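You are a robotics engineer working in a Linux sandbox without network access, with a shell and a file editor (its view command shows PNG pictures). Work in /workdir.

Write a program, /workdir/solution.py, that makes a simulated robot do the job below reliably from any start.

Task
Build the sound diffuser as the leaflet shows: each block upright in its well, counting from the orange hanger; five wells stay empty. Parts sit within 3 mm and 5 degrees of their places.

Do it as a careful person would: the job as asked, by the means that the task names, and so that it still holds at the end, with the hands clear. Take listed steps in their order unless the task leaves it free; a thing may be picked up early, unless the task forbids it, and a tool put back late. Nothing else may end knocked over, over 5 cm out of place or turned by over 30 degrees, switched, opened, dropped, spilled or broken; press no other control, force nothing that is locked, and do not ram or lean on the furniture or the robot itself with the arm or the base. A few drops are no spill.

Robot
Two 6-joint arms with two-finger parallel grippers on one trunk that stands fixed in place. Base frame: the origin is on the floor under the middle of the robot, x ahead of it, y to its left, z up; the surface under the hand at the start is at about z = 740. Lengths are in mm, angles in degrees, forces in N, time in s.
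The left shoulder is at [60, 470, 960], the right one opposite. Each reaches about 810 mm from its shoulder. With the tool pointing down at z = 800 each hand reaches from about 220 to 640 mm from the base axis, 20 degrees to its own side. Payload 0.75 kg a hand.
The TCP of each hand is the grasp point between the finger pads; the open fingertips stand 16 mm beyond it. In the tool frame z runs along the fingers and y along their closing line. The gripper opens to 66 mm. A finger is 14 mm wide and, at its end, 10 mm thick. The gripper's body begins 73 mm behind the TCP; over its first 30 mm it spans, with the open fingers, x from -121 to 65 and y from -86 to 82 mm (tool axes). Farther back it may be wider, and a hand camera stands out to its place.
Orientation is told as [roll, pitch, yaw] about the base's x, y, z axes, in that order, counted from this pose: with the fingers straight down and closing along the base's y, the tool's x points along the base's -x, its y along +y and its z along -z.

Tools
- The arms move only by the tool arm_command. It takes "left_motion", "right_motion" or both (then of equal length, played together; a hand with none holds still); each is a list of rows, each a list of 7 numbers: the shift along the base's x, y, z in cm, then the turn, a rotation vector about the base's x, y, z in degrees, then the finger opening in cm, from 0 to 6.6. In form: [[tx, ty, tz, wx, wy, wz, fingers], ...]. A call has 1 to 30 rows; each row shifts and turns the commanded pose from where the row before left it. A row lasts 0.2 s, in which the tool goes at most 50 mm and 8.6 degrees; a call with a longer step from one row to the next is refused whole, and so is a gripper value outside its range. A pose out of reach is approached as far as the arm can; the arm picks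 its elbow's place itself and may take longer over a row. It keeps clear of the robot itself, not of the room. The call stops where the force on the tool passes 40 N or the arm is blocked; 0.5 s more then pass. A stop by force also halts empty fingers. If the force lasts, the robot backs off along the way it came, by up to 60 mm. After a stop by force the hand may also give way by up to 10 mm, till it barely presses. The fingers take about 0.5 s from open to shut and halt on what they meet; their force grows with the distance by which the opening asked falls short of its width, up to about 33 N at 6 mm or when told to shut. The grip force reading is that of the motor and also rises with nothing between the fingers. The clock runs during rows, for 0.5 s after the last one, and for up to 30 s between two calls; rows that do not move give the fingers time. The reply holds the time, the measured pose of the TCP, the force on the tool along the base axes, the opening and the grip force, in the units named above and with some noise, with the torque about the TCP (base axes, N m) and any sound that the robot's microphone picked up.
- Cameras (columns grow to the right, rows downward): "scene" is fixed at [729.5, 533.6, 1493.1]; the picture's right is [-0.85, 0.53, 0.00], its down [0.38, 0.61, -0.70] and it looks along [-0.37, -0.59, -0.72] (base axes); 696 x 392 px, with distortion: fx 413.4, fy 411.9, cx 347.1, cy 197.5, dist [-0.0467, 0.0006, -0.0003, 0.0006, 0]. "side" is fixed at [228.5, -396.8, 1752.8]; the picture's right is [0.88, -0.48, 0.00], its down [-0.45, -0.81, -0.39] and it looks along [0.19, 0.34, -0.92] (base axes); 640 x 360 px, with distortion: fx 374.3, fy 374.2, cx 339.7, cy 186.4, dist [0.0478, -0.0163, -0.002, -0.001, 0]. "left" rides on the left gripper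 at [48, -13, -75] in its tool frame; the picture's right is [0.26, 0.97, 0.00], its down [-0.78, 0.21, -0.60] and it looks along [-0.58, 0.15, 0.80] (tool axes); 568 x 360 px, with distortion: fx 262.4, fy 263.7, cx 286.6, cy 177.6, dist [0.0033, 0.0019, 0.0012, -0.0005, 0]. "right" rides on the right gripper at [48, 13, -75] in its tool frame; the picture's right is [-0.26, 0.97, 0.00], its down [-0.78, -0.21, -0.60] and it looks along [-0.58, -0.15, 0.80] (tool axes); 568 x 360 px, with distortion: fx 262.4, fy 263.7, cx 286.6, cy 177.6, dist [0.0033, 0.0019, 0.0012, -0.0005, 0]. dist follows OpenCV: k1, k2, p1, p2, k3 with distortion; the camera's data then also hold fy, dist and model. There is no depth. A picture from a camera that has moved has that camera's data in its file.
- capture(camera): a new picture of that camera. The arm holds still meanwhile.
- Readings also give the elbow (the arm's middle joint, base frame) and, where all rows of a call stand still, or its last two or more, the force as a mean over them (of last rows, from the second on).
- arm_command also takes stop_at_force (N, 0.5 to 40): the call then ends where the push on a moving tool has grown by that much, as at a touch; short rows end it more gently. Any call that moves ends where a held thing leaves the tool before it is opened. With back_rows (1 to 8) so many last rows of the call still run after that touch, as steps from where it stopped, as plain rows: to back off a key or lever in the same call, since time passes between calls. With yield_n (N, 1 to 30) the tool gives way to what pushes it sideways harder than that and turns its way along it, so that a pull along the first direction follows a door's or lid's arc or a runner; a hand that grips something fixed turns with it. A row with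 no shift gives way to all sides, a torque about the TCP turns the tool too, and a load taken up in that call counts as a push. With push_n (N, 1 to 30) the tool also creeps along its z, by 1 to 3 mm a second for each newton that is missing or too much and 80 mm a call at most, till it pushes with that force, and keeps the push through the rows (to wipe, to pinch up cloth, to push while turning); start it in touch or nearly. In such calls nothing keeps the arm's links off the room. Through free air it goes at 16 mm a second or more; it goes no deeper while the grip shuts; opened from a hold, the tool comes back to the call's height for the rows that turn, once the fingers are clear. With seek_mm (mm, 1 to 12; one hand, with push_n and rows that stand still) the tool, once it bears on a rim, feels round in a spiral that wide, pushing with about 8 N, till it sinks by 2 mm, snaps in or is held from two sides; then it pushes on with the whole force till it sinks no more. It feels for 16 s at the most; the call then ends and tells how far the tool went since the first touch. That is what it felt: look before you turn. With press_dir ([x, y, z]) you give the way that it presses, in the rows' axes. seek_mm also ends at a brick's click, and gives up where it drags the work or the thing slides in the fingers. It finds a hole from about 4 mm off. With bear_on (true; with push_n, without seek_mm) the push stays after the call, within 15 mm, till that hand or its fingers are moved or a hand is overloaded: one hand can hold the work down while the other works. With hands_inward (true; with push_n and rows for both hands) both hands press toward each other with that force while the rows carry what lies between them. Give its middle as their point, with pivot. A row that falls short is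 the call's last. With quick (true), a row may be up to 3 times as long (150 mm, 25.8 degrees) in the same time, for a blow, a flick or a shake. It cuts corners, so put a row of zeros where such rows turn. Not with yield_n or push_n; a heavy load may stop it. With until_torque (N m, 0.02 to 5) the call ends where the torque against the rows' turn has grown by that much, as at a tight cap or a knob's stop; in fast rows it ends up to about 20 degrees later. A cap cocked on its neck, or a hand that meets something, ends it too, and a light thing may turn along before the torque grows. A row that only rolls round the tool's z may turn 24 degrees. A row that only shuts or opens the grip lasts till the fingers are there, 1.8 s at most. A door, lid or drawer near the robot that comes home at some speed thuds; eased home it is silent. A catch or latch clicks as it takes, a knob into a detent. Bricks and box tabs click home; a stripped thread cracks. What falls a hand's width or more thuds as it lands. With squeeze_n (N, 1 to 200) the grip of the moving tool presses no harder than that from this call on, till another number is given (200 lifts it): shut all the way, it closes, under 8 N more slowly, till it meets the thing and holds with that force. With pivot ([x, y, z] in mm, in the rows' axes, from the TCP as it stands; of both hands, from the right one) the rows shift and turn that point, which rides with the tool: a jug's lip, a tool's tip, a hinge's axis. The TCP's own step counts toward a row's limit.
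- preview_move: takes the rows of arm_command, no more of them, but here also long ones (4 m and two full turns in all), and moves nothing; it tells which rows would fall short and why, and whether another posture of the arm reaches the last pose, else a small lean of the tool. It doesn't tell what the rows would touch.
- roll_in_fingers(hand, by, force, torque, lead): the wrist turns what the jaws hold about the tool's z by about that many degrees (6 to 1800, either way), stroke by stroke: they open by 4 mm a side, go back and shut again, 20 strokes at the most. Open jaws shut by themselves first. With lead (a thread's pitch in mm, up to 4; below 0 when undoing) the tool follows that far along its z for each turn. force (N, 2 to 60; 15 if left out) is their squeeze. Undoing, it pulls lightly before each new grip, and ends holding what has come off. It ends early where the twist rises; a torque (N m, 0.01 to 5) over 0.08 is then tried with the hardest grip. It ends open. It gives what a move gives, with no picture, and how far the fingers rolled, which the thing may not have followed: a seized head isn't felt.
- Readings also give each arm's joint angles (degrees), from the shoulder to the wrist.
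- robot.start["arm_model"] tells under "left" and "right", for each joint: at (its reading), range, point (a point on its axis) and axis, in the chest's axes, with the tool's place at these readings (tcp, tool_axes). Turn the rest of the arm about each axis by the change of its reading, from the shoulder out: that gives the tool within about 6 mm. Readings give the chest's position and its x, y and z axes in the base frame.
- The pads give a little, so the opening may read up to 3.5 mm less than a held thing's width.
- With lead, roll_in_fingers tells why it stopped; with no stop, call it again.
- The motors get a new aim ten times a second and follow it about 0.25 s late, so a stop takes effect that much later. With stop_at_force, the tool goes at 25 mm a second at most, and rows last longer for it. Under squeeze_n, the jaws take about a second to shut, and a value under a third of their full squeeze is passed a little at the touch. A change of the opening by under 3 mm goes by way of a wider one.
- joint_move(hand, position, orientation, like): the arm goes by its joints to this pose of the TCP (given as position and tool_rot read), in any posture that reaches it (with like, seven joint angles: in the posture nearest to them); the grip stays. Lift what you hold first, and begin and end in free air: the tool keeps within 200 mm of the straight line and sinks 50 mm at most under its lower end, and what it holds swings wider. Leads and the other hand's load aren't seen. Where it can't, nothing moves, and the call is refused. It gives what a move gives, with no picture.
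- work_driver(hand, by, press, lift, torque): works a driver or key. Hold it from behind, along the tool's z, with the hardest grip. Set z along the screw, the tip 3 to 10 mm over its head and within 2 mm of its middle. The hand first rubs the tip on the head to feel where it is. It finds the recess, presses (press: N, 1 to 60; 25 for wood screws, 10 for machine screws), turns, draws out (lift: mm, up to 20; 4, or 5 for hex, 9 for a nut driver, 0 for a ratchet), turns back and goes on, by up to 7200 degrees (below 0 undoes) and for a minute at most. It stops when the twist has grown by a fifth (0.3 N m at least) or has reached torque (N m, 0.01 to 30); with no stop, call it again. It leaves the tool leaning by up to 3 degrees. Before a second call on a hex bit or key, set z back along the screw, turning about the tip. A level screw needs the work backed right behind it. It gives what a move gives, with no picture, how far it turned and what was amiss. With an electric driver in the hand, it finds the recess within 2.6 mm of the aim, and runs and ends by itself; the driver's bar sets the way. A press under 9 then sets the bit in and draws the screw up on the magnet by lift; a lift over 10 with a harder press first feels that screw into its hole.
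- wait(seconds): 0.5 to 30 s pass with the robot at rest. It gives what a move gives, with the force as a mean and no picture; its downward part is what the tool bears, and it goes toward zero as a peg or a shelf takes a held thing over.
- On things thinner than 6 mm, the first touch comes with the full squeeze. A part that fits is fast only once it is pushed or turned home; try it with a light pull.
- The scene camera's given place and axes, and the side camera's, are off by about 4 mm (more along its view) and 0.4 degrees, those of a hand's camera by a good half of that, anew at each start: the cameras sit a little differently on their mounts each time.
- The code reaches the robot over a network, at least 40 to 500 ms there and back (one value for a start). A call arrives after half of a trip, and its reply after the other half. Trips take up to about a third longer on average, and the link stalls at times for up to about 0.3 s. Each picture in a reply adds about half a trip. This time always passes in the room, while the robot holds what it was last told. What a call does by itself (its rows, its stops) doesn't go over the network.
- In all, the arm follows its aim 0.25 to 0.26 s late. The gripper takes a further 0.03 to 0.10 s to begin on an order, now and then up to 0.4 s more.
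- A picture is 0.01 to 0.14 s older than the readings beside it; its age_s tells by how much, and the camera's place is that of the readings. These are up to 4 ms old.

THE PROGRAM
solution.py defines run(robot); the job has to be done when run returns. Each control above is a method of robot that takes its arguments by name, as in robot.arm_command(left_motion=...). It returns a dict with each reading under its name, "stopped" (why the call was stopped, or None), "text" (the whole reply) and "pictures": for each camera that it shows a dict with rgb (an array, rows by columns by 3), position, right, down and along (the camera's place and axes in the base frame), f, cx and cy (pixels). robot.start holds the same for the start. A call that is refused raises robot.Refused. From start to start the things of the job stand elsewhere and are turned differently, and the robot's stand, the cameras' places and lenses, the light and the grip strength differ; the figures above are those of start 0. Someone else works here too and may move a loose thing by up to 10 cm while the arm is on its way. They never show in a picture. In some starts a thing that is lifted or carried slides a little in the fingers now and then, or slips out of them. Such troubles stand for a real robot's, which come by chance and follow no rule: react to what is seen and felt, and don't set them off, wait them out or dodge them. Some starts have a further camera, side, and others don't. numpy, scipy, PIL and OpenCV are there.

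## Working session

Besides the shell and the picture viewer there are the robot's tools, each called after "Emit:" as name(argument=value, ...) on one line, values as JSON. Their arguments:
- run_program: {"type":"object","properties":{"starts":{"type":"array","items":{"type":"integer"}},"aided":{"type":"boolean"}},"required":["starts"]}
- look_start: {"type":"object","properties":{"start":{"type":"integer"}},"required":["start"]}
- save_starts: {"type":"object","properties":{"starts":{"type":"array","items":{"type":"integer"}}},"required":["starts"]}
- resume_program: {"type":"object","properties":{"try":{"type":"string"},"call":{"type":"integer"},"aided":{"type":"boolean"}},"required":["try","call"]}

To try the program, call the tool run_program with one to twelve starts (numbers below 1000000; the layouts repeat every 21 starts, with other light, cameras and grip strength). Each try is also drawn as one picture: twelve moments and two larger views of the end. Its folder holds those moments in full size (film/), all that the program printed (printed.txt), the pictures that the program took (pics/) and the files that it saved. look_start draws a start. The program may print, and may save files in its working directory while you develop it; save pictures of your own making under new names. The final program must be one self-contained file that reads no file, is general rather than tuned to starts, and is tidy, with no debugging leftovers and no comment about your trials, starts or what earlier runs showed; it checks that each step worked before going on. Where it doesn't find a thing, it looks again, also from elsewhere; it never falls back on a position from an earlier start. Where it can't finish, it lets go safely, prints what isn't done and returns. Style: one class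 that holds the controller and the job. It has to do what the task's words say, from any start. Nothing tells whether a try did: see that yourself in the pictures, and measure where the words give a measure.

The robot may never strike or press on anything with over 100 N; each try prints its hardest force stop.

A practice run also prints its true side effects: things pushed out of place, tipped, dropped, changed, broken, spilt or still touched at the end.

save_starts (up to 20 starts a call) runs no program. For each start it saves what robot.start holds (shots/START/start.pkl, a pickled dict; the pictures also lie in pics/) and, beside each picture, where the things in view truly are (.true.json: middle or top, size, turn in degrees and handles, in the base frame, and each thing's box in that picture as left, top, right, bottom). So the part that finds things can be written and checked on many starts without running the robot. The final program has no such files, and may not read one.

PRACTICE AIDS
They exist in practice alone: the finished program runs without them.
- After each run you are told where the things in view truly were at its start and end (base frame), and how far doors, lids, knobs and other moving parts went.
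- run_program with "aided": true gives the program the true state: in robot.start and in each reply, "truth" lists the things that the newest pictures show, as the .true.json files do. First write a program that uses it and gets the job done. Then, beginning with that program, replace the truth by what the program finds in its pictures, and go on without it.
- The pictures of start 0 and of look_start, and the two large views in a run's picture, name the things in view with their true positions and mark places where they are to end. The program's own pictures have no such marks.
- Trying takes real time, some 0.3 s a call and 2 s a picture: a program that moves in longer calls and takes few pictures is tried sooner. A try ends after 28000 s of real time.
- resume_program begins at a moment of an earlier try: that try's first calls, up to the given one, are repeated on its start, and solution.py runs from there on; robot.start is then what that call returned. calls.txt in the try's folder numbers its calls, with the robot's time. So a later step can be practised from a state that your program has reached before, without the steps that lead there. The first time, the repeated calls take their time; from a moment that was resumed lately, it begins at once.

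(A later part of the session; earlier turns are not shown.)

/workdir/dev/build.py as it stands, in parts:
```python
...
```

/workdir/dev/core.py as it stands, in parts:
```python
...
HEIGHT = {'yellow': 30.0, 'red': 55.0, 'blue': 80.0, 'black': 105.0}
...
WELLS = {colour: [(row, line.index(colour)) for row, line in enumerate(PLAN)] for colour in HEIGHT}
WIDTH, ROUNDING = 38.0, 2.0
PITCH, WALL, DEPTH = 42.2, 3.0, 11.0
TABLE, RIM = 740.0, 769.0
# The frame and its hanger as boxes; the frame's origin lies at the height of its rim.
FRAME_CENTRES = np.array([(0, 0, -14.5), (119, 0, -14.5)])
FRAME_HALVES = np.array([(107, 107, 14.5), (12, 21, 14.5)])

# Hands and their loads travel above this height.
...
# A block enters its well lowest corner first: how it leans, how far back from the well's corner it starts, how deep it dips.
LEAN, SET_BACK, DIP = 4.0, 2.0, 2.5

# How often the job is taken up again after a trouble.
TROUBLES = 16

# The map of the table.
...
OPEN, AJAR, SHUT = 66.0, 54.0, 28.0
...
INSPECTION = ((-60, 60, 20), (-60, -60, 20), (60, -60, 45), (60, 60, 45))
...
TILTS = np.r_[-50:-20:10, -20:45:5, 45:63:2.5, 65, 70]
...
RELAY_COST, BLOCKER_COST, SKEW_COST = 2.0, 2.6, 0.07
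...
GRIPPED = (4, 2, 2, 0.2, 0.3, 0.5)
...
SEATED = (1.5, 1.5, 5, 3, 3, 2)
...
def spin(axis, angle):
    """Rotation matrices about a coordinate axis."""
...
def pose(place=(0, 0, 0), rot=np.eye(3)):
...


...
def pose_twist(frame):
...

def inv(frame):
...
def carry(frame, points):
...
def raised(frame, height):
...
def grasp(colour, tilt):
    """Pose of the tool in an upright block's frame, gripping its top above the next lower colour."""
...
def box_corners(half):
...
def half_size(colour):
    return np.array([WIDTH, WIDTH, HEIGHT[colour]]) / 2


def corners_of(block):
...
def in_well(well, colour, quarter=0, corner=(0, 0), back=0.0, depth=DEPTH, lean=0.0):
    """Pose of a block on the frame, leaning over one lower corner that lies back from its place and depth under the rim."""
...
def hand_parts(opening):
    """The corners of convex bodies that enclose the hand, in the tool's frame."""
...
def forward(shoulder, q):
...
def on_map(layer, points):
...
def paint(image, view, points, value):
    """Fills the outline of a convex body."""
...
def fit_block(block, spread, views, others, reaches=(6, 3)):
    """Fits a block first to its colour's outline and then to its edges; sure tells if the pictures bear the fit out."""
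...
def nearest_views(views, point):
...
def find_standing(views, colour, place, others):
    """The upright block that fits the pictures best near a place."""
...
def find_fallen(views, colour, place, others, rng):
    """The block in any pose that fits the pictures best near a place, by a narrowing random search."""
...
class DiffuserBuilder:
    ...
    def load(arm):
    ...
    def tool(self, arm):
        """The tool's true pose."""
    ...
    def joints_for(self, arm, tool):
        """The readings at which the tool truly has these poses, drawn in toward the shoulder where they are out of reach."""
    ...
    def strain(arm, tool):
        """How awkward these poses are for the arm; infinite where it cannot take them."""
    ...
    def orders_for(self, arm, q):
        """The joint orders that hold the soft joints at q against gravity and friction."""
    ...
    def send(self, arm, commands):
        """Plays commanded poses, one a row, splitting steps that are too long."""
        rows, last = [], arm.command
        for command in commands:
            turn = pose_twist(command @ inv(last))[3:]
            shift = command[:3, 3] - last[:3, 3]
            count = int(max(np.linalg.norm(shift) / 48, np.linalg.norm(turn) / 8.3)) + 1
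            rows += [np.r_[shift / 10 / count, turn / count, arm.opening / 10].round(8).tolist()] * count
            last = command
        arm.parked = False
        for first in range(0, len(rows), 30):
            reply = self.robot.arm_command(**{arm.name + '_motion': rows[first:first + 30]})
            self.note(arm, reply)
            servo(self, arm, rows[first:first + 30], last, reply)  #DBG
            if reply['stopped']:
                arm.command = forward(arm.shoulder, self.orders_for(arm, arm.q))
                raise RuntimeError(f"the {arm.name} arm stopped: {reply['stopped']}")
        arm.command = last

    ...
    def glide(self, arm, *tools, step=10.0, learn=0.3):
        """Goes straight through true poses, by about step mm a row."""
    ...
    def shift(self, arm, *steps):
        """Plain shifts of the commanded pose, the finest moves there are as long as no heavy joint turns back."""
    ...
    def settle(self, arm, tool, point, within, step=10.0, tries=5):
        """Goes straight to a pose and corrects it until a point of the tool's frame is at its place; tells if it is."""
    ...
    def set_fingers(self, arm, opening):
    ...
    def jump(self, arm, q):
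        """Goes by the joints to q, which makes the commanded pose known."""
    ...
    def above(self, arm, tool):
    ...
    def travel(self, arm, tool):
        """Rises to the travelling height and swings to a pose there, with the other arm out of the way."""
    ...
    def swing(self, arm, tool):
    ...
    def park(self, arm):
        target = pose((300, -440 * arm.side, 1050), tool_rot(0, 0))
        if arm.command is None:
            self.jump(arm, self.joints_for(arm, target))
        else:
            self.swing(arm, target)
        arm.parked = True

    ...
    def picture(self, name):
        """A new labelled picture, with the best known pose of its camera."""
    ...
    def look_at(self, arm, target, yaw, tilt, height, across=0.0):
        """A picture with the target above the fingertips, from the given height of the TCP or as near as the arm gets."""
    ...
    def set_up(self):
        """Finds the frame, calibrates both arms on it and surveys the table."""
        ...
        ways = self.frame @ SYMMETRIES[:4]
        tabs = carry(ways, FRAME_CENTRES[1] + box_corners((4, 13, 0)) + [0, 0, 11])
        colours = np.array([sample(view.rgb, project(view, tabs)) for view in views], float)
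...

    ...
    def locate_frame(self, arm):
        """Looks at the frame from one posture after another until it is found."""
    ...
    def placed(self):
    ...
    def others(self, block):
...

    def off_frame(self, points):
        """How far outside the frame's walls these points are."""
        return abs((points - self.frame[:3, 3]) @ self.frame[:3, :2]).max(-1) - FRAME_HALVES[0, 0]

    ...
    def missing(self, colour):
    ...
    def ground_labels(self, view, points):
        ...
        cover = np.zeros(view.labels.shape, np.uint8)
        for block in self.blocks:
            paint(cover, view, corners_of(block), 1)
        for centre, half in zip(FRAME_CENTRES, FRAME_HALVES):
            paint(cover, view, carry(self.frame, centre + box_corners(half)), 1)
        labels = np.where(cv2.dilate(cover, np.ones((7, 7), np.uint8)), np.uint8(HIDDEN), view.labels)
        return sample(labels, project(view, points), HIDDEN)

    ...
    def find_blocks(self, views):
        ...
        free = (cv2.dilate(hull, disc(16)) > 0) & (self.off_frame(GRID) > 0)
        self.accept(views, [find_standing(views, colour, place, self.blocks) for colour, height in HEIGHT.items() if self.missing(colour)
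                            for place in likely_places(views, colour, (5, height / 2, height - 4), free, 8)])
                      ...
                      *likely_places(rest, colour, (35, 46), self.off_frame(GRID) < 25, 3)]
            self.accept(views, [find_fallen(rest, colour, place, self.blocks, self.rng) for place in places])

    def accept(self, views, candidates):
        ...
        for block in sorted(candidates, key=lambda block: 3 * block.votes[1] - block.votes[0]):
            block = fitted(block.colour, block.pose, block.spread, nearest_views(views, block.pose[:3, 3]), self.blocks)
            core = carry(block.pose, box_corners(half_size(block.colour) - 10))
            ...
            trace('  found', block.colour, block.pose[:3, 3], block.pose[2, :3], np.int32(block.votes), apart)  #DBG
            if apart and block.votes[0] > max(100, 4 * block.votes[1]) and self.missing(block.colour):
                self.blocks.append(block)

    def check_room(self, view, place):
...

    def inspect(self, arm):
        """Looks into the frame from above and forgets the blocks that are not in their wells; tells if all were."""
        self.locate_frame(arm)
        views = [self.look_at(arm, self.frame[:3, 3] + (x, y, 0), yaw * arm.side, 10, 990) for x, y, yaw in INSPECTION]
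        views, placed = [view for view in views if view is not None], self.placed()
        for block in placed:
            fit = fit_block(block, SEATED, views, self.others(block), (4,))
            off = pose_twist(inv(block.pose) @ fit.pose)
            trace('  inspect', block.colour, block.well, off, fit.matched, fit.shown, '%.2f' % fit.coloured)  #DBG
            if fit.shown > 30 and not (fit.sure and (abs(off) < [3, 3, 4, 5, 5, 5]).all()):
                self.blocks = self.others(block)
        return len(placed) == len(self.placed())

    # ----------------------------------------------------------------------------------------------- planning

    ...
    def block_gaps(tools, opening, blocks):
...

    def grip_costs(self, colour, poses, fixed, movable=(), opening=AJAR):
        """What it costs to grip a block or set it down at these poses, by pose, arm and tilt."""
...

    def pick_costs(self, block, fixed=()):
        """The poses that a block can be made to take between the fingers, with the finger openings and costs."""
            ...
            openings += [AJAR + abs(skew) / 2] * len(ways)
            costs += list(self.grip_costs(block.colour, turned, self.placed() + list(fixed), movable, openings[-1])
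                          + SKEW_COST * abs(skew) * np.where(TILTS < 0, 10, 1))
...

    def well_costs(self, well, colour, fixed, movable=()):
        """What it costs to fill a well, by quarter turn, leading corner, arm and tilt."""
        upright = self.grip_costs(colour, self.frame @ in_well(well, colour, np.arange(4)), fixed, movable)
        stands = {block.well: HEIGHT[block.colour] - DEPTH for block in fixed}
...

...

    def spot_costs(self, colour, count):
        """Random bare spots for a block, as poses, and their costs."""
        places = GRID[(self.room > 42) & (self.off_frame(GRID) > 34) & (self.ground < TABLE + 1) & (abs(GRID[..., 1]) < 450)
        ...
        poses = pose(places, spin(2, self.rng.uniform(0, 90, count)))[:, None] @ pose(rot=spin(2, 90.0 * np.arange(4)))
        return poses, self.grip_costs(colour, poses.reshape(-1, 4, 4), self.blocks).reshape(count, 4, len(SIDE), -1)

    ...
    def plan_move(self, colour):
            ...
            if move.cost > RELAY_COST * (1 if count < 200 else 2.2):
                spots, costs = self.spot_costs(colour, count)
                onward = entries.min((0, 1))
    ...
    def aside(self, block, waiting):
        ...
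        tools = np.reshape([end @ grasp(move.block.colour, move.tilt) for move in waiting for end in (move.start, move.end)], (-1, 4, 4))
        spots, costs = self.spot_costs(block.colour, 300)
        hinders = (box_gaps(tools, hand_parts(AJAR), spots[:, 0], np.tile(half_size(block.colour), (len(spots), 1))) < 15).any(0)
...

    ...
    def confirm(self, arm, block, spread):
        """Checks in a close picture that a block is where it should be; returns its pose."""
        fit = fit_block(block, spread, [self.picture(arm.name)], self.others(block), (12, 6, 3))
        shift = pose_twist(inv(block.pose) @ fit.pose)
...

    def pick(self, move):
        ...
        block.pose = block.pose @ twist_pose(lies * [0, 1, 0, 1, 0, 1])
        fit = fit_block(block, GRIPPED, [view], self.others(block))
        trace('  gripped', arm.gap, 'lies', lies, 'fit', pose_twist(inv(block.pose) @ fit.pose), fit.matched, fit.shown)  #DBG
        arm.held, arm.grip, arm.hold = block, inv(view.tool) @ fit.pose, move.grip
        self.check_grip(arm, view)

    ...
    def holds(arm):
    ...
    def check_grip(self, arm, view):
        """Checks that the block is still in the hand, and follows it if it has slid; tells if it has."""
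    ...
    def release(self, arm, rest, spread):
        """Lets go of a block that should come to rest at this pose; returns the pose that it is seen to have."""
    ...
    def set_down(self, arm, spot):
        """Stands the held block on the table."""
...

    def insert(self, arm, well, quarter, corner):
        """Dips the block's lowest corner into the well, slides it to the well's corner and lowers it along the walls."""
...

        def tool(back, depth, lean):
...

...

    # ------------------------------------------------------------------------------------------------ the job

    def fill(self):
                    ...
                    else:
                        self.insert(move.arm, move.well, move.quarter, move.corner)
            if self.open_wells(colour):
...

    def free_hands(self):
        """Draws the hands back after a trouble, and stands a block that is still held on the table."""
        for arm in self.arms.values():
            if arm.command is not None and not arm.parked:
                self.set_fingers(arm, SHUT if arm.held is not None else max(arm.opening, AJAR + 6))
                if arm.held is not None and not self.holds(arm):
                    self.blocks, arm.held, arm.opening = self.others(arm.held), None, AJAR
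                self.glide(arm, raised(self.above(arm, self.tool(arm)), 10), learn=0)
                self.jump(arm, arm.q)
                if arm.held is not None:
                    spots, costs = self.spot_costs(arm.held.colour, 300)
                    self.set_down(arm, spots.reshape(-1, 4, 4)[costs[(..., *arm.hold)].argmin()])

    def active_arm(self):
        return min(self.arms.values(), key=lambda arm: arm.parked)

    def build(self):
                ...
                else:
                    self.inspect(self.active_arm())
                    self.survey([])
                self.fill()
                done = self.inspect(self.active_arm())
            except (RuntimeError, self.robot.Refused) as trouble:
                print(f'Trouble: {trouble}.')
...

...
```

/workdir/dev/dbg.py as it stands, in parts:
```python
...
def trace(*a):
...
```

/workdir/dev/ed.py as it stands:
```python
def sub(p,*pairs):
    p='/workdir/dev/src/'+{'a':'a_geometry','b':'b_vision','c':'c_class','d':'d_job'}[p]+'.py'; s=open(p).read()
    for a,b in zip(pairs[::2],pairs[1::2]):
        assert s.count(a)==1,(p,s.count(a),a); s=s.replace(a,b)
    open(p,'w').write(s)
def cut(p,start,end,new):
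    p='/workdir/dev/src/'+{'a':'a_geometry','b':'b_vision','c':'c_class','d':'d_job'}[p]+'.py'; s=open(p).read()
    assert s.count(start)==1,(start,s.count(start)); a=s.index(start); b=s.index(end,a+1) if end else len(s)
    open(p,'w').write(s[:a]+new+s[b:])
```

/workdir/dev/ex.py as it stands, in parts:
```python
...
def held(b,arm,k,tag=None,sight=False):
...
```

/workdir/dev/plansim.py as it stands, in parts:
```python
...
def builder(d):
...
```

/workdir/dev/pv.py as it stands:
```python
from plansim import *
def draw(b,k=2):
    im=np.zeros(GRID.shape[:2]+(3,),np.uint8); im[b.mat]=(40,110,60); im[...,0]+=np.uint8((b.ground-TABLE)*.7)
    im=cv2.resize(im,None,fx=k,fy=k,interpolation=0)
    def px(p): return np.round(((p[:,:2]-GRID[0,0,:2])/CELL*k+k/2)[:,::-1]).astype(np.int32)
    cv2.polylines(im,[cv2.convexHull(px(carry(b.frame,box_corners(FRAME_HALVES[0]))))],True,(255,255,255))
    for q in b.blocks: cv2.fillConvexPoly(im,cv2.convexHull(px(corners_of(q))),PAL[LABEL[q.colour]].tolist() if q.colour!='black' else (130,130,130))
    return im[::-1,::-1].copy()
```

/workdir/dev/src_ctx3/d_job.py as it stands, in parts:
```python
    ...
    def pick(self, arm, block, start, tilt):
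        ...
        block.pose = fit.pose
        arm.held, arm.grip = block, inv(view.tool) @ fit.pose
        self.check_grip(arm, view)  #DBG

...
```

View /workdir/dev/z.png

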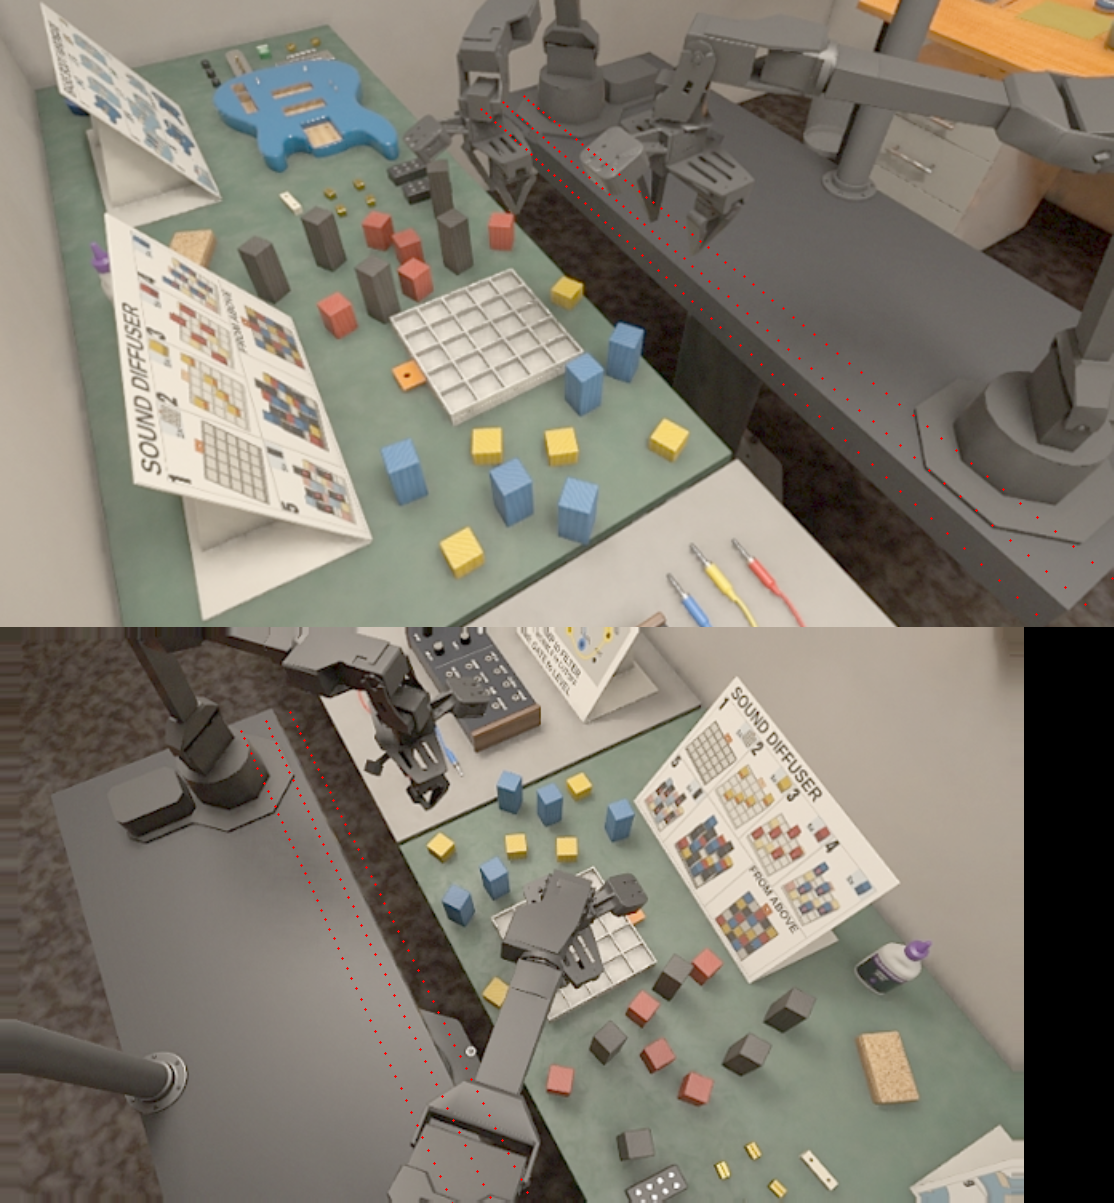

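```bash
cd /workdir/dev; grep -c TEXT ../runs/01[234]*/out.txt; grep -h TEXT ../runs/01[234]*/out.txt | cut -c1-260 | head; cat allplan.py; cat plansim.py | head -40
```

```text
../runs/012_start4/out.txt:0
../runs/012_start5/out.txt:0
../runs/012_start6/out.txt:0
../runs/012_start8/out.txt:0
../runs/013_start10/out.txt:0
../runs/013_start11/out.txt:0
../runs/013_start12/out.txt:0
../runs/013_start9/out.txt:0
../runs/014_start13/out.txt:0
../runs/014_start14/out.txt:0
from pv import *
import dbg; dbg.S['quiet']=True
def get(s):
    g=sorted(glob.glob(f'../runs/*_start{s}/survey_*.pkl'))
    if not os.path.exists(f'b_{s}.pkl'):
        if g:
            run=os.path.dirname(g[-1]); d,V=undump(sorted(glob.glob(run+'/survey_*.pkl'))[0]); b=builder(d)
        elif os.path.exists(f'cal7_{s}.pkl'):
            b,L=pickle.load(open(f'cal7_{s}.pkl','rb')); V=[v for v in L['views'] if v.name in SIDE]; b.mat=None; b.blocks=[]; b.frame[2,3]=RIM; b.map_table(V); b.find_blocks(V)
        else: return
        b.votes=0; b.map_room(V); pickle.dump(b,open(f'b_{s}.pkl','wb'))
    return pickle.load(open(f'b_{s}.pkl','rb'))
if __name__=='__main__':
  for s in map(int,sys.argv[1:]):
    b=get(s)
    if b is None: continue
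    print(s,len(b.blocks),simulate(b,len(sys.argv)==2),flush=True)
    if len(b.placed())<20:
        c=next(c for c in HEIGHT if b.open_wells(c)); print('    wells',b.open_wells(c),'stuck',[(k.colour,k.pose[:2,3].round(),round(heading(k.pose))) for k in b.blocks if k.well is None and not np.isfinite(b.pick_costs(k).costs.min())])
from dv import *
from dbg import undump
import core
def builder(d):
    b=DiffuserBuilder.__new__(DiffuserBuilder); b.__dict__.update(d); return b
def simulate(b,verbose=False):
    t0=time.process_time(); n=0; tilts=[0]; aside=0
    while True:
        colour=next((c for c in HEIGHT if b.open_wells(c)),None)
        if colour is None or n>70: break
        try: m=b.plan_move(colour)
        except RuntimeError as e: print('   FAIL',e,len(b.placed())); break
        n+=1; tilts.append(m.tilt); aside+=m.block.colour!=colour
        if verbose: print(m.block.colour,m.arm.name,m.tilt,m.start[:2,3].round(),round(heading(m.start)),(m.well,m.corner) if m.well else m.end[:2,3].round(),round(heading(m.end)),'%.1f'%m.cost)
        m.block.pose=m.end; m.block.well=m.well
    return 'moves %d aside %d tilts %d..%d cpu %.0f'%(n,aside,min(tilts),max(tilts),time.process_time()-t0)
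if __name__=='__main__':
  for s in map(int,sys.argv[1:]):
    b,L=pickle.load(open(f'cal7_{s}.pkl','rb')); V=[v for v in L['views'] if v.name in SIDE]
    b.mat=None; b.blocks=[]; t0=time.process_time(); import dbg; dbg.S['quiet']=True; b.map_table(V); b.find_blocks(V); print(s,len(b.blocks),time.process_time()-t0)
    print(simulate(b,len(sys.argv)==2))
```

```bash
cd /workdir/dev; cp -r src src_ctx4; cat > z.py <<'E'
from ed import *
sub('a','''# The frame and its hanger as boxes; the frame's origin lies at the height of its rim.
FRAME_CENTRES = np.array([(0, 0, -14.5), (119, 0, -14.5)])
FRAME_HALVES = np.array([(107, 107, 14.5), (12, 21, 14.5)])
''','''
# Every body is a box known by its colour: the blocks, the frame, its hanger, and the robot's stand with room round it.
SIZE = {'white': (214, 214, 29), 'orange': (24, 42, 29), 'grey': (600, 1200, 160),
        **{colour: (WIDTH, WIDTH, height) for colour, height in HEIGHT.items()}}
FRAME_PARTS = {'white': (0, 0, -14.5), 'orange': (119, 0, -14.5)}
STAND = (-100, 0, 775)
''',
'''    return np.array([WIDTH, WIDTH, HEIGHT[colour]]) / 2''','''    return np.array(SIZE[colour]) / 2''',
'LEAN, SET_BACK, DIP = 4.0, 2.0, 2.5','''LEAN, SET_BACK, DIP = 6.0, 2.2, 3.0''',
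'TROUBLES = 16','TROUBLES = 16\nTROUBLES = 4  #DBG')
sub('c','''            if reply['stopped']:
                arm.command = forward(arm.shoulder, self.orders_for(arm, arm.q))
                raise RuntimeError(f"the {arm.name} arm stopped: {reply['stopped']}")''',
'''            if reply['stopped'] or 'out of reach' in reply['text']:
                arm.command = arm.read
                raise RuntimeError(f"the {arm.name} arm fell short: {reply['stopped'] or 'out of reach'}")''',
'''        if arm.command is None:
            self.jump(arm, self.joints_for(arm, target))
        else:
            self.swing(arm, target)
        arm.parked = True''','''        if arm.command is not None:
            self.swing(arm, target)
        self.jump(arm, self.joints_for(arm, target))
        arm.parked = True''',
'FRAME_CENTRES[1] + box_corners((4, 13, 0))',"FRAME_PARTS['orange'] + box_corners((4, 13, 0))",
'''    def off_frame(self, points):''','''    def frame_parts(self):
        return [Record(colour=colour, pose=self.frame @ pose(centre)) for colour, centre in FRAME_PARTS.items()]

    def around(self, block=None):
        """The bodies that may hide a block."""
        return self.others(block) + self.frame_parts()

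    def well_of(self, colour, seen):
        """The well of its colour in which a block with this pose is seated, or None."""
        local = inv(self.frame) @ seen
        for well in WELLS[colour]:
            if abs(local - in_well(well, colour))[:3, 3].max() < 4 and abs(local[2, 2]) > np.cos(np.radians(7)):
                return well
        return None

    def off_frame(self, points):''',
'FRAME_HALVES[0, 0]',"half_size('white')[0]",
'''        for block in self.blocks:
            paint(cover, view, corners_of(block), 1)
        for centre, half in zip(FRAME_CENTRES, FRAME_HALVES):
            paint(cover, view, carry(self.frame, centre + box_corners(half)), 1)
''','''        for body in self.around():
            paint(cover, view, corners_of(body), 1)
''',
'find_standing(views, colour, place, self.blocks)','find_standing(views, colour, place, self.around())',
'find_fallen(rest, colour, place, self.blocks, self.rng)','find_fallen(rest, colour, place, self.around(), self.rng)',
'nearest_views(views, block.pose[:3, 3]), self.blocks)','nearest_views(views, block.pose[:3, 3]), self.around())',
'''self.missing(block.colour):
                self.blocks.append(block)''','''self.missing(block.colour):
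                block.well = self.well_of(block.colour, block.pose)
                self.blocks.append(block)''')
cut('c','    def inspect(self, arm):',None,'''    def inspect(self, arm):
        """Looks into the frame from above and notes which wells hold their blocks, the tall ones first."""
        self.locate_frame(arm)
        views = [self.look_at(arm, self.frame[:3, 3] + (x, y, 0), yaw * arm.side, 10, 990) for x, y, yaw in INSPECTION]
        views = [view for view in views if view is not None]
        for colour in reversed(HEIGHT):
            for well in WELLS[colour]:
                rest = [block for block in self.placed() if block.well != well]
                block = Record(colour=colour, well=well, pose=self.frame @ in_well(well, colour), spread=SEATED)
                fit = fit_block(block, SEATED, views, rest + self.frame_parts(), (4,))
                trace('  inspect', colour, well, pose_twist(inv(block.pose) @ fit.pose), fit.matched, fit.shown, '%.2f' % fit.coloured, 'WAS' * (len(rest) < len(self.placed())), 'IS' * int(fit.sure and self.well_of(colour, fit.pose) == well))  #DBG
                if fit.shown > 30:
                    self.blocks = rest + [block] * bool(fit.sure and self.well_of(colour, fit.pose) == well)
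''')
cut('d','    def grip_costs(','    def pick_costs(','''    def grip_costs(self, holds, poses, fixed, movable=(), opening=AJAR):
        """What it costs to grip a block or set it down at these poses, by pose, arm and hold."""
        tools = poses[:, None] @ holds
        costs = np.stack([np.maximum(self.strain(arm, tools), self.strain(arm, raised(tools, 90))) for arm in self.arms.values()], 1)
        able = np.isfinite(costs).any(1)
        tools, fixed = tools[able], [*fixed, *self.frame_parts(), Record(colour='grey', pose=pose(STAND))]
        points = carry(tools, hand_parts(opening).reshape(-1, 3))
        least = np.c_[(points[..., 2] - on_map(self.ground, points)).min(1), self.block_gaps(tools, opening, fixed)].min(1)
        gaps = self.block_gaps(tools, opening, movable)
        crowding = np.zeros(able.shape)
        crowding[able] = np.where(least > 2.5, 0.3 * np.exp(-abs(least) / 6), np.inf)
        crowding[able] += np.where(gaps > 3, 0.3 * np.exp(-abs(gaps) / 6), BLOCKER_COST).sum(1)
        crowding[able] += BLOCKER_COST * ((points[..., 2] < TABLE + 14) & (on_map(self.room, points) < 12)).any(1)
        tilt = np.arcsin(holds[:, 0, 2])
        return costs + crowding[:, None] + np.where(tilt < 0, 1.5, 0.4) * tilt ** 2

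''')
sub('d','self.grip_costs(block.colour, turned,','self.grip_costs(grasp(block.colour, TILTS), turned,',
'upright = self.grip_costs(colour, self.frame','upright = self.grip_costs(grasp(colour, TILTS), self.frame',
'''    def spot_costs(self, colour, count):
        """Random bare spots for a block, as poses, and their costs."""''','''    def spot_costs(self, colour, holds, count):
        """Random bare spots for a block, as poses, and what they cost with these holds."""''',
'self.grip_costs(colour, poses.reshape(-1, 4, 4), self.blocks)','self.grip_costs(holds, poses.reshape(-1, 4, 4), self.blocks)',
'self.spot_costs(colour, count)','self.spot_costs(colour, grasp(colour, TILTS), count)',
'self.spot_costs(block.colour, 300)','self.spot_costs(block.colour, grasp(block.colour, TILTS), 300)',
'[self.picture(arm.name)], self.others(block), (12, 6, 3))','[self.picture(arm.name)], self.around(block), (12, 6, 3))',
'fit_block(block, GRIPPED, [view], self.others(block))','fit_block(block, GRIPPED, [view], self.around(block))',
'arm.held, arm.grip, arm.hold = block, inv(view.tool) @ fit.pose, move.grip','arm.held, arm.grip = block, inv(view.tool) @ fit.pose')
cut('d','    def insert(','    # ------------------------------------------------------------------------------------------------ the job','''    def insert(self, move):
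        """Brings the held block down over its well and works it in."""
        arm, block = move.arm, move.block
        beside = [HEIGHT[other.colour] - DEPTH for other in self.placed() if abs(np.subtract(other.well, move.well)).max() == 1]
        for _ in range(3):
            self.locate_frame(arm)
            self.travel(arm, self.above(arm, self.entry(move, 0, 0, 0)))
            for _ in range(3 if beside else 0):
                self.settle(arm, self.entry(move, 0, -max(beside) - 12, 0), arm.grip[:3, 3], 2.0, step=12, tries=3)
                if not self.check_grip(arm, self.picture(arm.name)):
                    break
            self.glide(arm, self.entry(move, 0, -14, 0))
            self.state(move, 'low')  #DBG
            if self.tip(move)[1] < -22 and arm.force[2] > 9:
                raise RuntimeError(f'the {block.colour} block met something on its way down')
            for _ in range(4):
                if self.work_in(move):
                    block.well = move.well
                    seen = self.release(arm, self.frame @ in_well(move.well, block.colour, move.quarter), SEATED)
                    if self.well_of(block.colour, seen) is None:
                        raise RuntimeError(f'the {block.colour} block is not seated')
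                    return
                self.glide(arm, self.entry(move, 0, -14, 0), learn=0)
        raise RuntimeError(f'the {block.colour} block did not go into its well')

    def entry(self, move, back, depth, lean):
        """The tool's pose for a pose of the held block at its well."""
        return self.frame @ in_well(move.well, move.block.colour, move.quarter, move.corner, back, depth, lean) @ inv(move.arm.grip)

    def tip(self, move):
        """How far back from its place the held block's leading corner is, along both walls, and how deep under the rim."""
        seat = in_well(move.well, move.block.colour, move.quarter)
        place = seat[:3, 3] + np.r_[move.corner, -1] * half_size(move.block.colour)
        now = carry(inv(self.frame) @ move.block.pose @ inv(seat), [place])[0]
        return (place - now)[:2] * move.corner, -now[2]

    def state(self, move, tag):  #DBG
        trace('  ', tag, 'back', self.tip(move)[0], 'depth %.1f' % self.tip(move)[1], 'rot', pose_twist(move.block.pose @ inv(self.frame @ in_well(move.well, move.block.colour, move.quarter)))[3:], 'F', move.arm.force)  #DBG

    def work_in(self, move):
        """Dips the leading corner into the well, slides it into the well's corner, and lowers and rights the block; tells if it is in."""
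        arm, ahead = move.arm, self.frame[:3, :2] * move.corner
        across = spin(2, arm.q[0] + 90)[:, 0]
        across *= np.sign((across @ ahead).sum())
        shares = across @ ahead
        aim = SET_BACK + 2 * (shares - 0.7)
        self.glide(arm, self.entry(move, aim + 2 * shares, -13, LEAN), self.entry(move, aim + 0.5 * shares, -7, LEAN), step=4)
        self.state(move, 'hover')  #DBG
        self.check_grip(arm, self.picture(arm.name))
        for _ in range(6):
            back, depth = self.tip(move)
            if abs(back - aim).max() > 1.0 and depth < -1:
                self.shift(arm, np.clip(ahead @ (back - aim), -2.5, 2.5) + (0, 0, max((depth + 2) / 3, -1.5)))
                self.state(move, 'aim')  #DBG
        back, depth = self.tip(move)
        turned = pose_twist(self.tool(arm) @ inv(self.entry(move, 0, 0, LEAN)))[3:]
        if abs(back - aim).max() > 1.6 or (abs(turned) > [1.6, 1.6, 0.9]).any():
            return False
        self.lower(move, DIP - 0.6, DIP, 0)
        if self.tip(move)[1] < DIP - 1.5:
            return False
        self.shift(arm, across * min(((self.tip(move)[0] + 4) / np.maximum(shares, 0.1)).max(), 10))
        self.state(move, 'slide')  #DBG
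        self.lower(move, DEPTH - 3.5, DEPTH - 1.5, across)
        if self.tip(move)[1] < DEPTH - 4.3:
            return False
        self.glide(arm, self.entry(move, 0, DEPTH - 0.5, 0.5), learn=0)
        self.state(move, 'upright')  #DBG
        return self.tip(move)[1] > DEPTH - 4.5

    def lower(self, move, least, aim, aside):
        """Lowers the leading corner toward a depth, gently, until it is deep enough or is borne."""
        for _ in range(4):
            depth = self.tip(move)[1]
            if depth < least and move.arm.force[2] < 9:
                self.shift(move.arm, aside + np.array([0, 0, depth - aim]))
                self.state(move, 'dip' if aim < 5 else 'down')  #DBG

''')
sub('d','self.insert(move.arm, move.well, move.quarter, move.corner)','self.insert(move)')
cut('d','    def free_hands(','    def active_arm(','''    def free_hands(self):
        """Draws the hands back after a trouble, and stands a block that is still held on the table."""
        for hand, arm in enumerate(self.arms.values()):
            if arm.command is not None and not arm.parked:
                self.set_fingers(arm, SHUT if arm.held is not None else max(arm.opening, AJAR + 6))
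                if arm.held is not None and not self.holds(arm):
                    self.blocks, arm.held, arm.opening = self.others(arm.held), None, AJAR
                self.glide(arm, raised(self.above(arm, self.tool(arm)), 10), learn=0)
                self.park(arm)
            if arm.held is not None:
                spots, costs = self.spot_costs(arm.held.colour, inv(arm.grip)[None], 400)
                if not np.isfinite(costs[:, :, hand].min()):
                    raise RuntimeError(f'there is no spot for the {arm.held.colour} block')
                self.set_down(arm, spots.reshape(-1, 4, 4)[costs[:, :, hand].argmin()])

''')
sub('d','''                done = self.inspect(self.active_arm())
''','''                self.inspect(self.active_arm())
                done = not any(map(self.open_wells, HEIGHT))
''')
E
python z.py && python build.py && grep -n "FRAME_CENTRES\|FRAME_HALVES" core.py; cat > z.py <<'E'
from vv import *
from pv import builder
import dbg
# seated fits with the frame as an occluder, on the pictures of the last run
for run in ('015_start15','015_start16','015_start17','015_start18'):
    L=[l.split() for l in open(f'../runs/{run}/out.txt')]
    calls=[int(b[0]) for a,b in zip(L,L[1:]) if len(a)>1 and a[1]=='upright' and b[1]=='confirm'][:7]
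    for c in calls:
        v,f,B,A=load(run,c); b=builder(dict(frame=f,blocks=B))
        k=min(b.placed(),key=lambda k:np.linalg.norm(k.pose[:2,3]-v.tool[:2,3]))
        fit=fit_block(k,SEATED,[v],b.around(k),(12,6,3))
        print(run,c,k.colour,k.well,pose_twist(inv(k.pose)@fit.pose),fit.matched,fit.shown,'%.2f'%fit.coloured,fit.sure,b.well_of(k.colour,fit.pose))
E
python z.py
```

```text
015_start15 113 yellow (1, 0) [ 0.06 -0.07 -1.19  0.16  0.72 -0.15] 50 60 1.00 True (1, 0)
015_start16 133 yellow (0, 4) [-0.5   0.37 -1.42  0.19 -0.69 -0.46] 58 59 1.00 True (0, 4)
015_start16 173 yellow (2, 3) [-1.23  0.77  0.03  2.03  1.97 -0.27] 46 48 1.00 True (2, 3)
015_start16 199 yellow (1, 0) [ 0.49  0.49 -1.28  0.63 -0.46  0.09] 54 59 1.00 True (1, 0)
015_start16 241 yellow (1, 0) [-0.2   0.29 -1.5   0.37 -0.22  0.08] 47 59 1.00 True (1, 0)
015_start17 132 yellow (0, 4) [-0.01 -0.45 -0.79 -2.79 -0.2   0.16] 36 48 1.00 True (0, 4)
015_start17 176 yellow (2, 3) [-0.28  0.56 -1.14  0.24  0.09  0.1 ] 56 60 1.00 True (2, 3)
015_start17 202 yellow (3, 2) [-0.77  0.56 -0.15  0.04  0.56  0.19] 56 60 1.00 True (3, 2)
015_start17 276 yellow (1, 0) [-0.31  0.13 -0.93 -0.16  0.47  0.43] 59 60 1.00 True (1, 0)
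015_start17 316 yellow (1, 0) [-0.51  0.   -0.78 -0.31  0.13 -0.  ] 58 60 1.00 True (1, 0)
015_start17 366 yellow (1, 0) [-0.87  0.25 -0.05 -0.05  0.6  -0.2 ] 55 60 1.00 True (1, 0)
015_start17 405 yellow (1, 0) [-1.1   0.03  0.41  0.15  0.77 -0.13] 55 60 1.00 True (1, 0)
015_start18 115 yellow (1, 0) [ 0.56  0.86 -0.82  0.04 -0.52 -0.13] 58 59 1.00 True (1, 0)
015_start18 141 yellow (0, 4) [-0.53  0.08  0.07 -0.41  0.16 -0.44] 54 60 1.00 True (0, 4)
015_start18 180 yellow (0, 4) [-0.92 -0.07 -0.08 -0.16  1.42 -0.66] 55 60 1.00 True (0, 4)
015_start18 232 yellow (0, 4) [ 0.03  0.34 -0.8   0.09 -0.85 -0.11] 51 60 1.00 True (0, 4)
015_start18 272 yellow (0, 4) [ 0.08  0.25 -0.7   0.14 -0.75 -0.04] 55 60 1.00 True (0, 4)
015_start18 315 yellow (0, 4) [ 0.49  0.34 -0.9  -0.13 -0.91 -0.2 ] 54 60 1.00 True (0, 4)
015_start18 355 yellow (0, 4) [-0.44  0.09 -0.71 -0.2  -0.51 -0.1 ] 53 60 1.00 True (0, 4)
```

```bash
cd /workdir/dev; rm -f b_*.pkl; (python allplan.py 0 1 2 3 4 5 6 7 8 9 > o1.txt 2>&1 &  python allplan.py 10 11 12 13 14 15 16 17 18 20 > o2.txt 2>&1; wait); cat o1.txt o2.txt
```

```text
Still running in the background as job /tmp/bash_jobs.1000/d122688d00b0 (pid 4467).
```

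```bash
cd /workdir/dev; cat o1.txt o2.txt; uptime
```

```text
0 20 moves 23 aside 1 tilts 0..50 cpu 42
1 20 moves 23 aside 1 tilts 0..52 cpu 43
2 20 moves 24 aside 1 tilts -5..52 cpu 51
3 20 moves 24 aside 1 tilts 0..52 cpu 60
4 20 moves 25 aside 1 tilts 0..52 cpu 62
5 20 moves 24 aside 1 tilts 0..52 cpu 40
6 20 moves 26 aside 2 tilts -10..47 cpu 87
7 20 moves 21 aside 1 tilts -10..47 cpu 37
10 20 moves 21 aside 0 tilts -15..47 cpu 28
11 20 moves 24 aside 1 tilts 0..57 cpu 55
12 20 moves 23 aside 1 tilts -30..57 cpu 49
13 20 moves 25 aside 1 tilts 0..45 cpu 42
14 20 moves 24 aside 2 tilts 0..55 cpu 77
15 20 moves 23 aside 0 tilts 0..50 cpu 45
16 20 moves 25 aside 1 tilts 0..57 cpu 55
17 20 moves 23 aside 1 tilts 0..55 cpu 53
18 20 moves 22 aside 0 tilts 0..45 cpu 27
   FAIL a black block is missing 19
20 19 moves 26 aside 2 tilts 0..60 cpu 72
    wells [(2, 0)] stuck []
 12:27:30 up  5:08,  0 users,  load average: 1.77, 1.72, 1.06
```

```bash
cd /workdir/dev; sleep 45; cat o1.txt | tail -3; python build.py dev
```

```text
6 20 moves 26 aside 2 tilts -10..47 cpu 87
7 20 moves 21 aside 1 tilts -10..47 cpu 37
8 20 moves 23 aside 2 tilts 0..45 cpu 59
```

Emit:
run_program(starts=[19,20,9,17])

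```text
start 19: the program ran to its end; ended at 2139 s after 1069 calls; force stops 0; side effects: none; picture: runs/016_start19/film.png
truly, at the start (base frame, mm): diffuser block middle [570.0, 279.0, 780.0], turned 142.0 degrees; diffuser block middle [514.0, -144.0, 767.0], turned 126.0 degrees; diffuser block middle [336.0, -155.0, 792.0], turned -70.0 degrees; diffuser block middle [472.0, 257.0, 755.0], turned 163.0 degrees; diffuser block middle [369.0, 189.0, 755.0], turned 120.0 degrees; diffuser block middle [675.0, -144.0, 792.0], turned -7.0 degrees; diffuser block middle [305.0, -5.0, 780.0], turned -152.0 degrees; diffuser block middle [410.0, -141.0, 767.0], turned -145.0 degrees; diffuser block middle [306.0, -86.0, 792.0], turned 161.0 degrees; diffuser block middle [428.0, -235.0, 767.0], turned -109.0 degrees; diffuser block middle [324.0, 285.0, 755.0], turned 40.0 degrees; diffuser block middle [401.0, 258.0, 780.0], turned -85.0 degrees; diffuser block middle [673.0, 121.0, 780.0], turned -33.0 degrees; diffuser block middle [473.0, 171.0, 755.0], turned 80.0 degrees; diffuser block middle [602.0, -231.0, 767.0], turned 57.0 degrees; diffuser block middle [432.0, -304.0, 792.0], turned 32.0 degrees
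truly, at the end (base frame, mm): diffuser block middle [507.0, 20.0, 798.0], turned 180.0 degrees; diffuser block middle [423.0, -22.0, 785.0], turned 179.0 degrees; diffuser block middle [465.0, 104.0, 810.0], turned 0.0 degrees; diffuser block middle [381.0, 62.0, 773.0], turned -180.0 degrees; diffuser block middle [422.0, 21.0, 773.0], turned 0.0 degrees; diffuser block middle [549.0, -22.0, 810.0], turned 0.0 degrees; diffuser block middle [465.0, -65.0, 798.0], turned 89.0 degrees; diffuser block middle [508.0, -65.0, 785.0], turned 90.0 degrees; diffuser block middle [507.0, 63.0, 810.0], turned 180.0 degrees; diffuser block middle [465.0, 62.0, 785.0], turned 91.0 degrees; diffuser block middle [550.0, -64.0, 773.0], turned 0.0 degrees; diffuser block middle [549.0, 105.0, 798.0], turned -90.0 degrees; diffuser block middle [422.0, 62.0, 798.0], turned 0.0 degrees; diffuser block middle [507.0, 104.0, 773.0], turned 90.0 degrees; diffuser block middle [380.0, 104.0, 785.0], turned 0.0 degrees; diffuser block middle [423.0, -64.0, 810.0], turned -1.0 degrees
Trouble: a yellow block is missing.
Trouble: a yellow block is missing.
The diffuser is complete.

start 20: the program ran to its end; ended at 3093 s after 1327 calls; force stops 0; side effects: none; picture: runs/016_start20/film.png
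truly, at the start (base frame, mm): diffuser block middle [356.0, 123.0, 780.0], turned -1.0 degrees; diffuser block middle [429.0, -260.0, 767.0], turned -5.0 degrees; diffuser block middle [666.0, -309.0, 792.0], turned 27.0 degrees; diffuser block middle [434.0, 289.0, 755.0], turned -20.0 degrees; diffuser block middle [561.0, 313.0, 755.0], turned -28.0 degrees; diffuser block middle [399.0, -181.0, 792.0], turned -137.0 degrees; diffuser block middle [575.0, 243.0, 780.0], turned -117.0 degrees; diffuser block middle [498.0, -95.0, 767.0], turned -97.0 degrees; diffuser block middle [352.0, 9.0, 792.0], turned 132.0 degrees; diffuser block middle [567.0, -304.0, 767.0], turned -59.0 degrees; diffuser block middle [583.0, -95.0, 755.0], turned -34.0 degrees; diffuser block middle [734.0, 335.0, 780.0], turned -7.0 degrees; diffuser block middle [500.0, 261.0, 780.0], turned -87.0 degrees; diffuser block middle [637.0, 344.0, 755.0], turned -33.0 degrees; diffuser block middle [699.0, -218.0, 767.0], turned 158.0 degrees; diffuser block middle [618.0, -166.0, 792.0], turned -97.0 degrees
truly, at the end (base frame, mm): diffuser block middle [474.0, 112.0, 798.0], turned 1.0 degrees; diffuser block middle [475.0, 28.0, 785.0], turned 1.0 degrees; diffuser block middle [558.0, 114.0, 810.0], turned 1.0 degrees; diffuser block middle [557.0, 156.0, 773.0], turned 1.0 degrees; diffuser block middle [475.0, 70.0, 773.0], turned 91.0 degrees; diffuser block middle [601.0, 30.0, 810.0], turned -89.0 degrees; diffuser block middle [433.0, 27.0, 798.0], turned -179.0 degrees; diffuser block middle [601.0, 72.0, 785.0], turned -90.0 degrees; diffuser block middle [475.0, -14.0, 810.0], turned 91.0 degrees; diffuser block middle [516.0, 113.0, 785.0], turned -179.0 degrees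; diffuser block middle [602.0, -13.0, 773.0], turned -89.0 degrees; diffuser block middle [518.0, -13.0, 798.0], turned -89.0 degrees; diffuser block middle [559.0, 71.0, 798.0], turned -89.0 degrees; diffuser block middle [517.0, 29.0, 773.0], turned -89.0 degrees; diffuser block middle [431.0, 154.0, 785.0], turned 1.0 degrees; diffuser block middle [432.0, 69.0, 810.0], turned 1.0 degrees
Trouble: a red block is not where it should be.
Trouble: a yellow block is missing.
Trouble: a yellow block is missing.
Not done: these wells (row, column) are not filled: {'yellow': [(3, 2)], 'red': [], 'blue': [], 'black': []}

start 9: the program ran to its end; ended at 2574 s after 1199 calls; force stops 0; side effects: none; picture: runs/016_start9/film.png
truly, at the start (base frame, mm): diffuser block middle [316.0, -18.0, 780.0], turned -163.0 degrees; diffuser block middle [322.0, -233.0, 767.0], turned 2.0 degrees; diffuser block middle [358.0, -292.0, 792.0], turned 10.0 degrees; diffuser block middle [339.0, 88.0, 755.0], turned 41.0 degrees; diffuser block middle [333.0, 158.0, 755.0], turned 19.0 degrees; diffuser block middle [555.0, -364.0, 792.0], turned 169.0 degrees; diffuser block middle [365.0, 247.0, 780.0], turned 124.0 degrees; diffuser block middle [405.0, -232.0, 767.0], turned 7.0 degrees; diffuser block middle [668.0, -204.0, 792.0], turned 173.0 degrees; diffuser block middle [529.0, -268.0, 767.0], turned -126.0 degrees; diffuser block middle [583.0, 230.0, 755.0], turned -128.0 degrees; diffuser block middle [436.0, 253.0, 780.0], turned -49.0 degrees; diffuser block middle [584.0, 163.0, 780.0], turned 89.0 degrees; diffuser block middle [316.0, -90.0, 755.0], turned -64.0 degrees; diffuser block middle [592.0, -422.0, 767.0], turned 90.0 degrees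; diffuser block middle [520.0, -449.0, 792.0], turned 46.0 degrees
truly, at the end (base frame, mm): diffuser block middle [508.0, -80.0, 798.0], turned -180.0 degrees; diffuser block middle [550.0, -79.0, 785.0], turned 0.0 degrees; diffuser block middle [549.0, -122.0, 810.0], turned 0.0 degrees; diffuser block middle [550.0, -165.0, 773.0], turned 0.0 degrees; diffuser block middle [381.0, -37.0, 773.0], turned -90.0 degrees; diffuser block middle [422.0, -165.0, 810.0], turned 90.0 degrees; diffuser block middle [465.0, -164.0, 798.0], turned -91.0 degrees; diffuser block middle [381.0, 5.0, 785.0], turned 180.0 degrees; diffuser block middle [464.0, 4.0, 810.0], turned -180.0 degrees; diffuser block middle [423.0, -122.0, 785.0], turned 0.0 degrees; diffuser block middle [507.0, 4.0, 773.0], turned -91.0 degrees; diffuser block middle [381.0, -122.0, 798.0], turned -180.0 degrees; diffuser block middle [422.0, -37.0, 798.0], turned 0.0 degrees; diffuser block middle [465.0, -121.0, 773.0], turned 0.0 degrees; diffuser block middle [507.0, -164.0, 785.0], turned 89.0 degrees; diffuser block middle [507.0, -38.0, 810.0], turned 90.0 degrees
Trouble: a yellow block is missing.
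Trouble: a yellow block is missing.
Trouble: a yellow block is missing.
Not done: these wells (row, column) are not filled: {'yellow': [(3, 2)], 'red': [], 'blue': [], 'black': []}

start 17: the program ran to its end; ended at 1827 s after 980 calls; force stops 0; side effects: none; picture: runs/016_start17/film.png
truly, at the start (base frame, mm): diffuser block middle [365.0, 217.0, 780.0], turned 177.0 degrees; diffuser block middle [508.0, -161.0, 767.0], turned -32.0 degrees; diffuser block middle [337.0, -309.0, 792.0], turned 159.0 degrees; diffuser block middle [501.0, 304.0, 755.0], turned -13.0 degrees; diffuser block middle [341.0, -133.0, 755.0], turned -35.0 degrees; diffuser block middle [589.0, -375.0, 792.0], turned 92.0 degrees; diffuser block middle [470.0, 190.0, 780.0], turned -115.0 degrees; diffuser block middle [382.0, -211.0, 767.0], turned 53.0 degrees; diffuser block middle [615.0, -235.0, 792.0], turned 110.0 degrees; diffuser block middle [314.0, -230.0, 767.0], turned -1.0 degrees; diffuser block middle [597.0, 257.0, 755.0], turned 148.0 degrees; diffuser block middle [588.0, 185.0, 780.0], turned -95.0 degrees; diffuser block middle [327.0, 307.0, 780.0], turned 113.0 degrees; diffuser block middle [653.0, 130.0, 755.0], turned -145.0 degrees; diffuser block middle [313.0, 56.0, 767.0], turned -113.0 degrees; diffuser block middle [644.0, -23.0, 792.0], turned 100.0 degrees
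truly, at the end (base frame, mm): diffuser block middle [469.0, -63.0, 798.0], turned 91.0 degrees; diffuser block middle [552.0, 22.0, 785.0], turned 1.0 degrees; diffuser block middle [508.0, 64.0, 810.0], turned -179.0 degrees; diffuser block middle [425.0, 20.0, 773.0], turned -89.0 degrees; diffuser block middle [552.0, -63.0, 773.0], turned -89.0 degrees; diffuser block middle [426.0, -65.0, 810.0], turned 91.0 degrees; diffuser block middle [550.0, 106.0, 798.0], turned -89.0 degrees; diffuser block middle [467.0, 63.0, 785.0], turned -179.0 degrees; diffuser block middle [466.0, 105.0, 810.0], turned 91.0 degrees; diffuser block middle [510.0, -63.0, 785.0], turned 1.0 degrees; diffuser block middle [508.0, 105.0, 773.0], turned 91.0 degrees; diffuser block middle [509.0, 22.0, 798.0], turned -179.0 degrees; diffuser block middle [425.0, 62.0, 798.0], turned 91.0 degrees; diffuser block middle [382.0, 61.0, 773.0], turned -89.0 degrees; diffuser block middle [425.0, -22.0, 785.0], turned -179.0 degrees; diffuser block middle [552.0, -21.0, 810.0], turned 91.0 degrees
Trouble: a yellow block is not where it should be.
Trouble: the blue block is not seated.
Trouble: the black block is not seated.
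The diffuser is complete.
```

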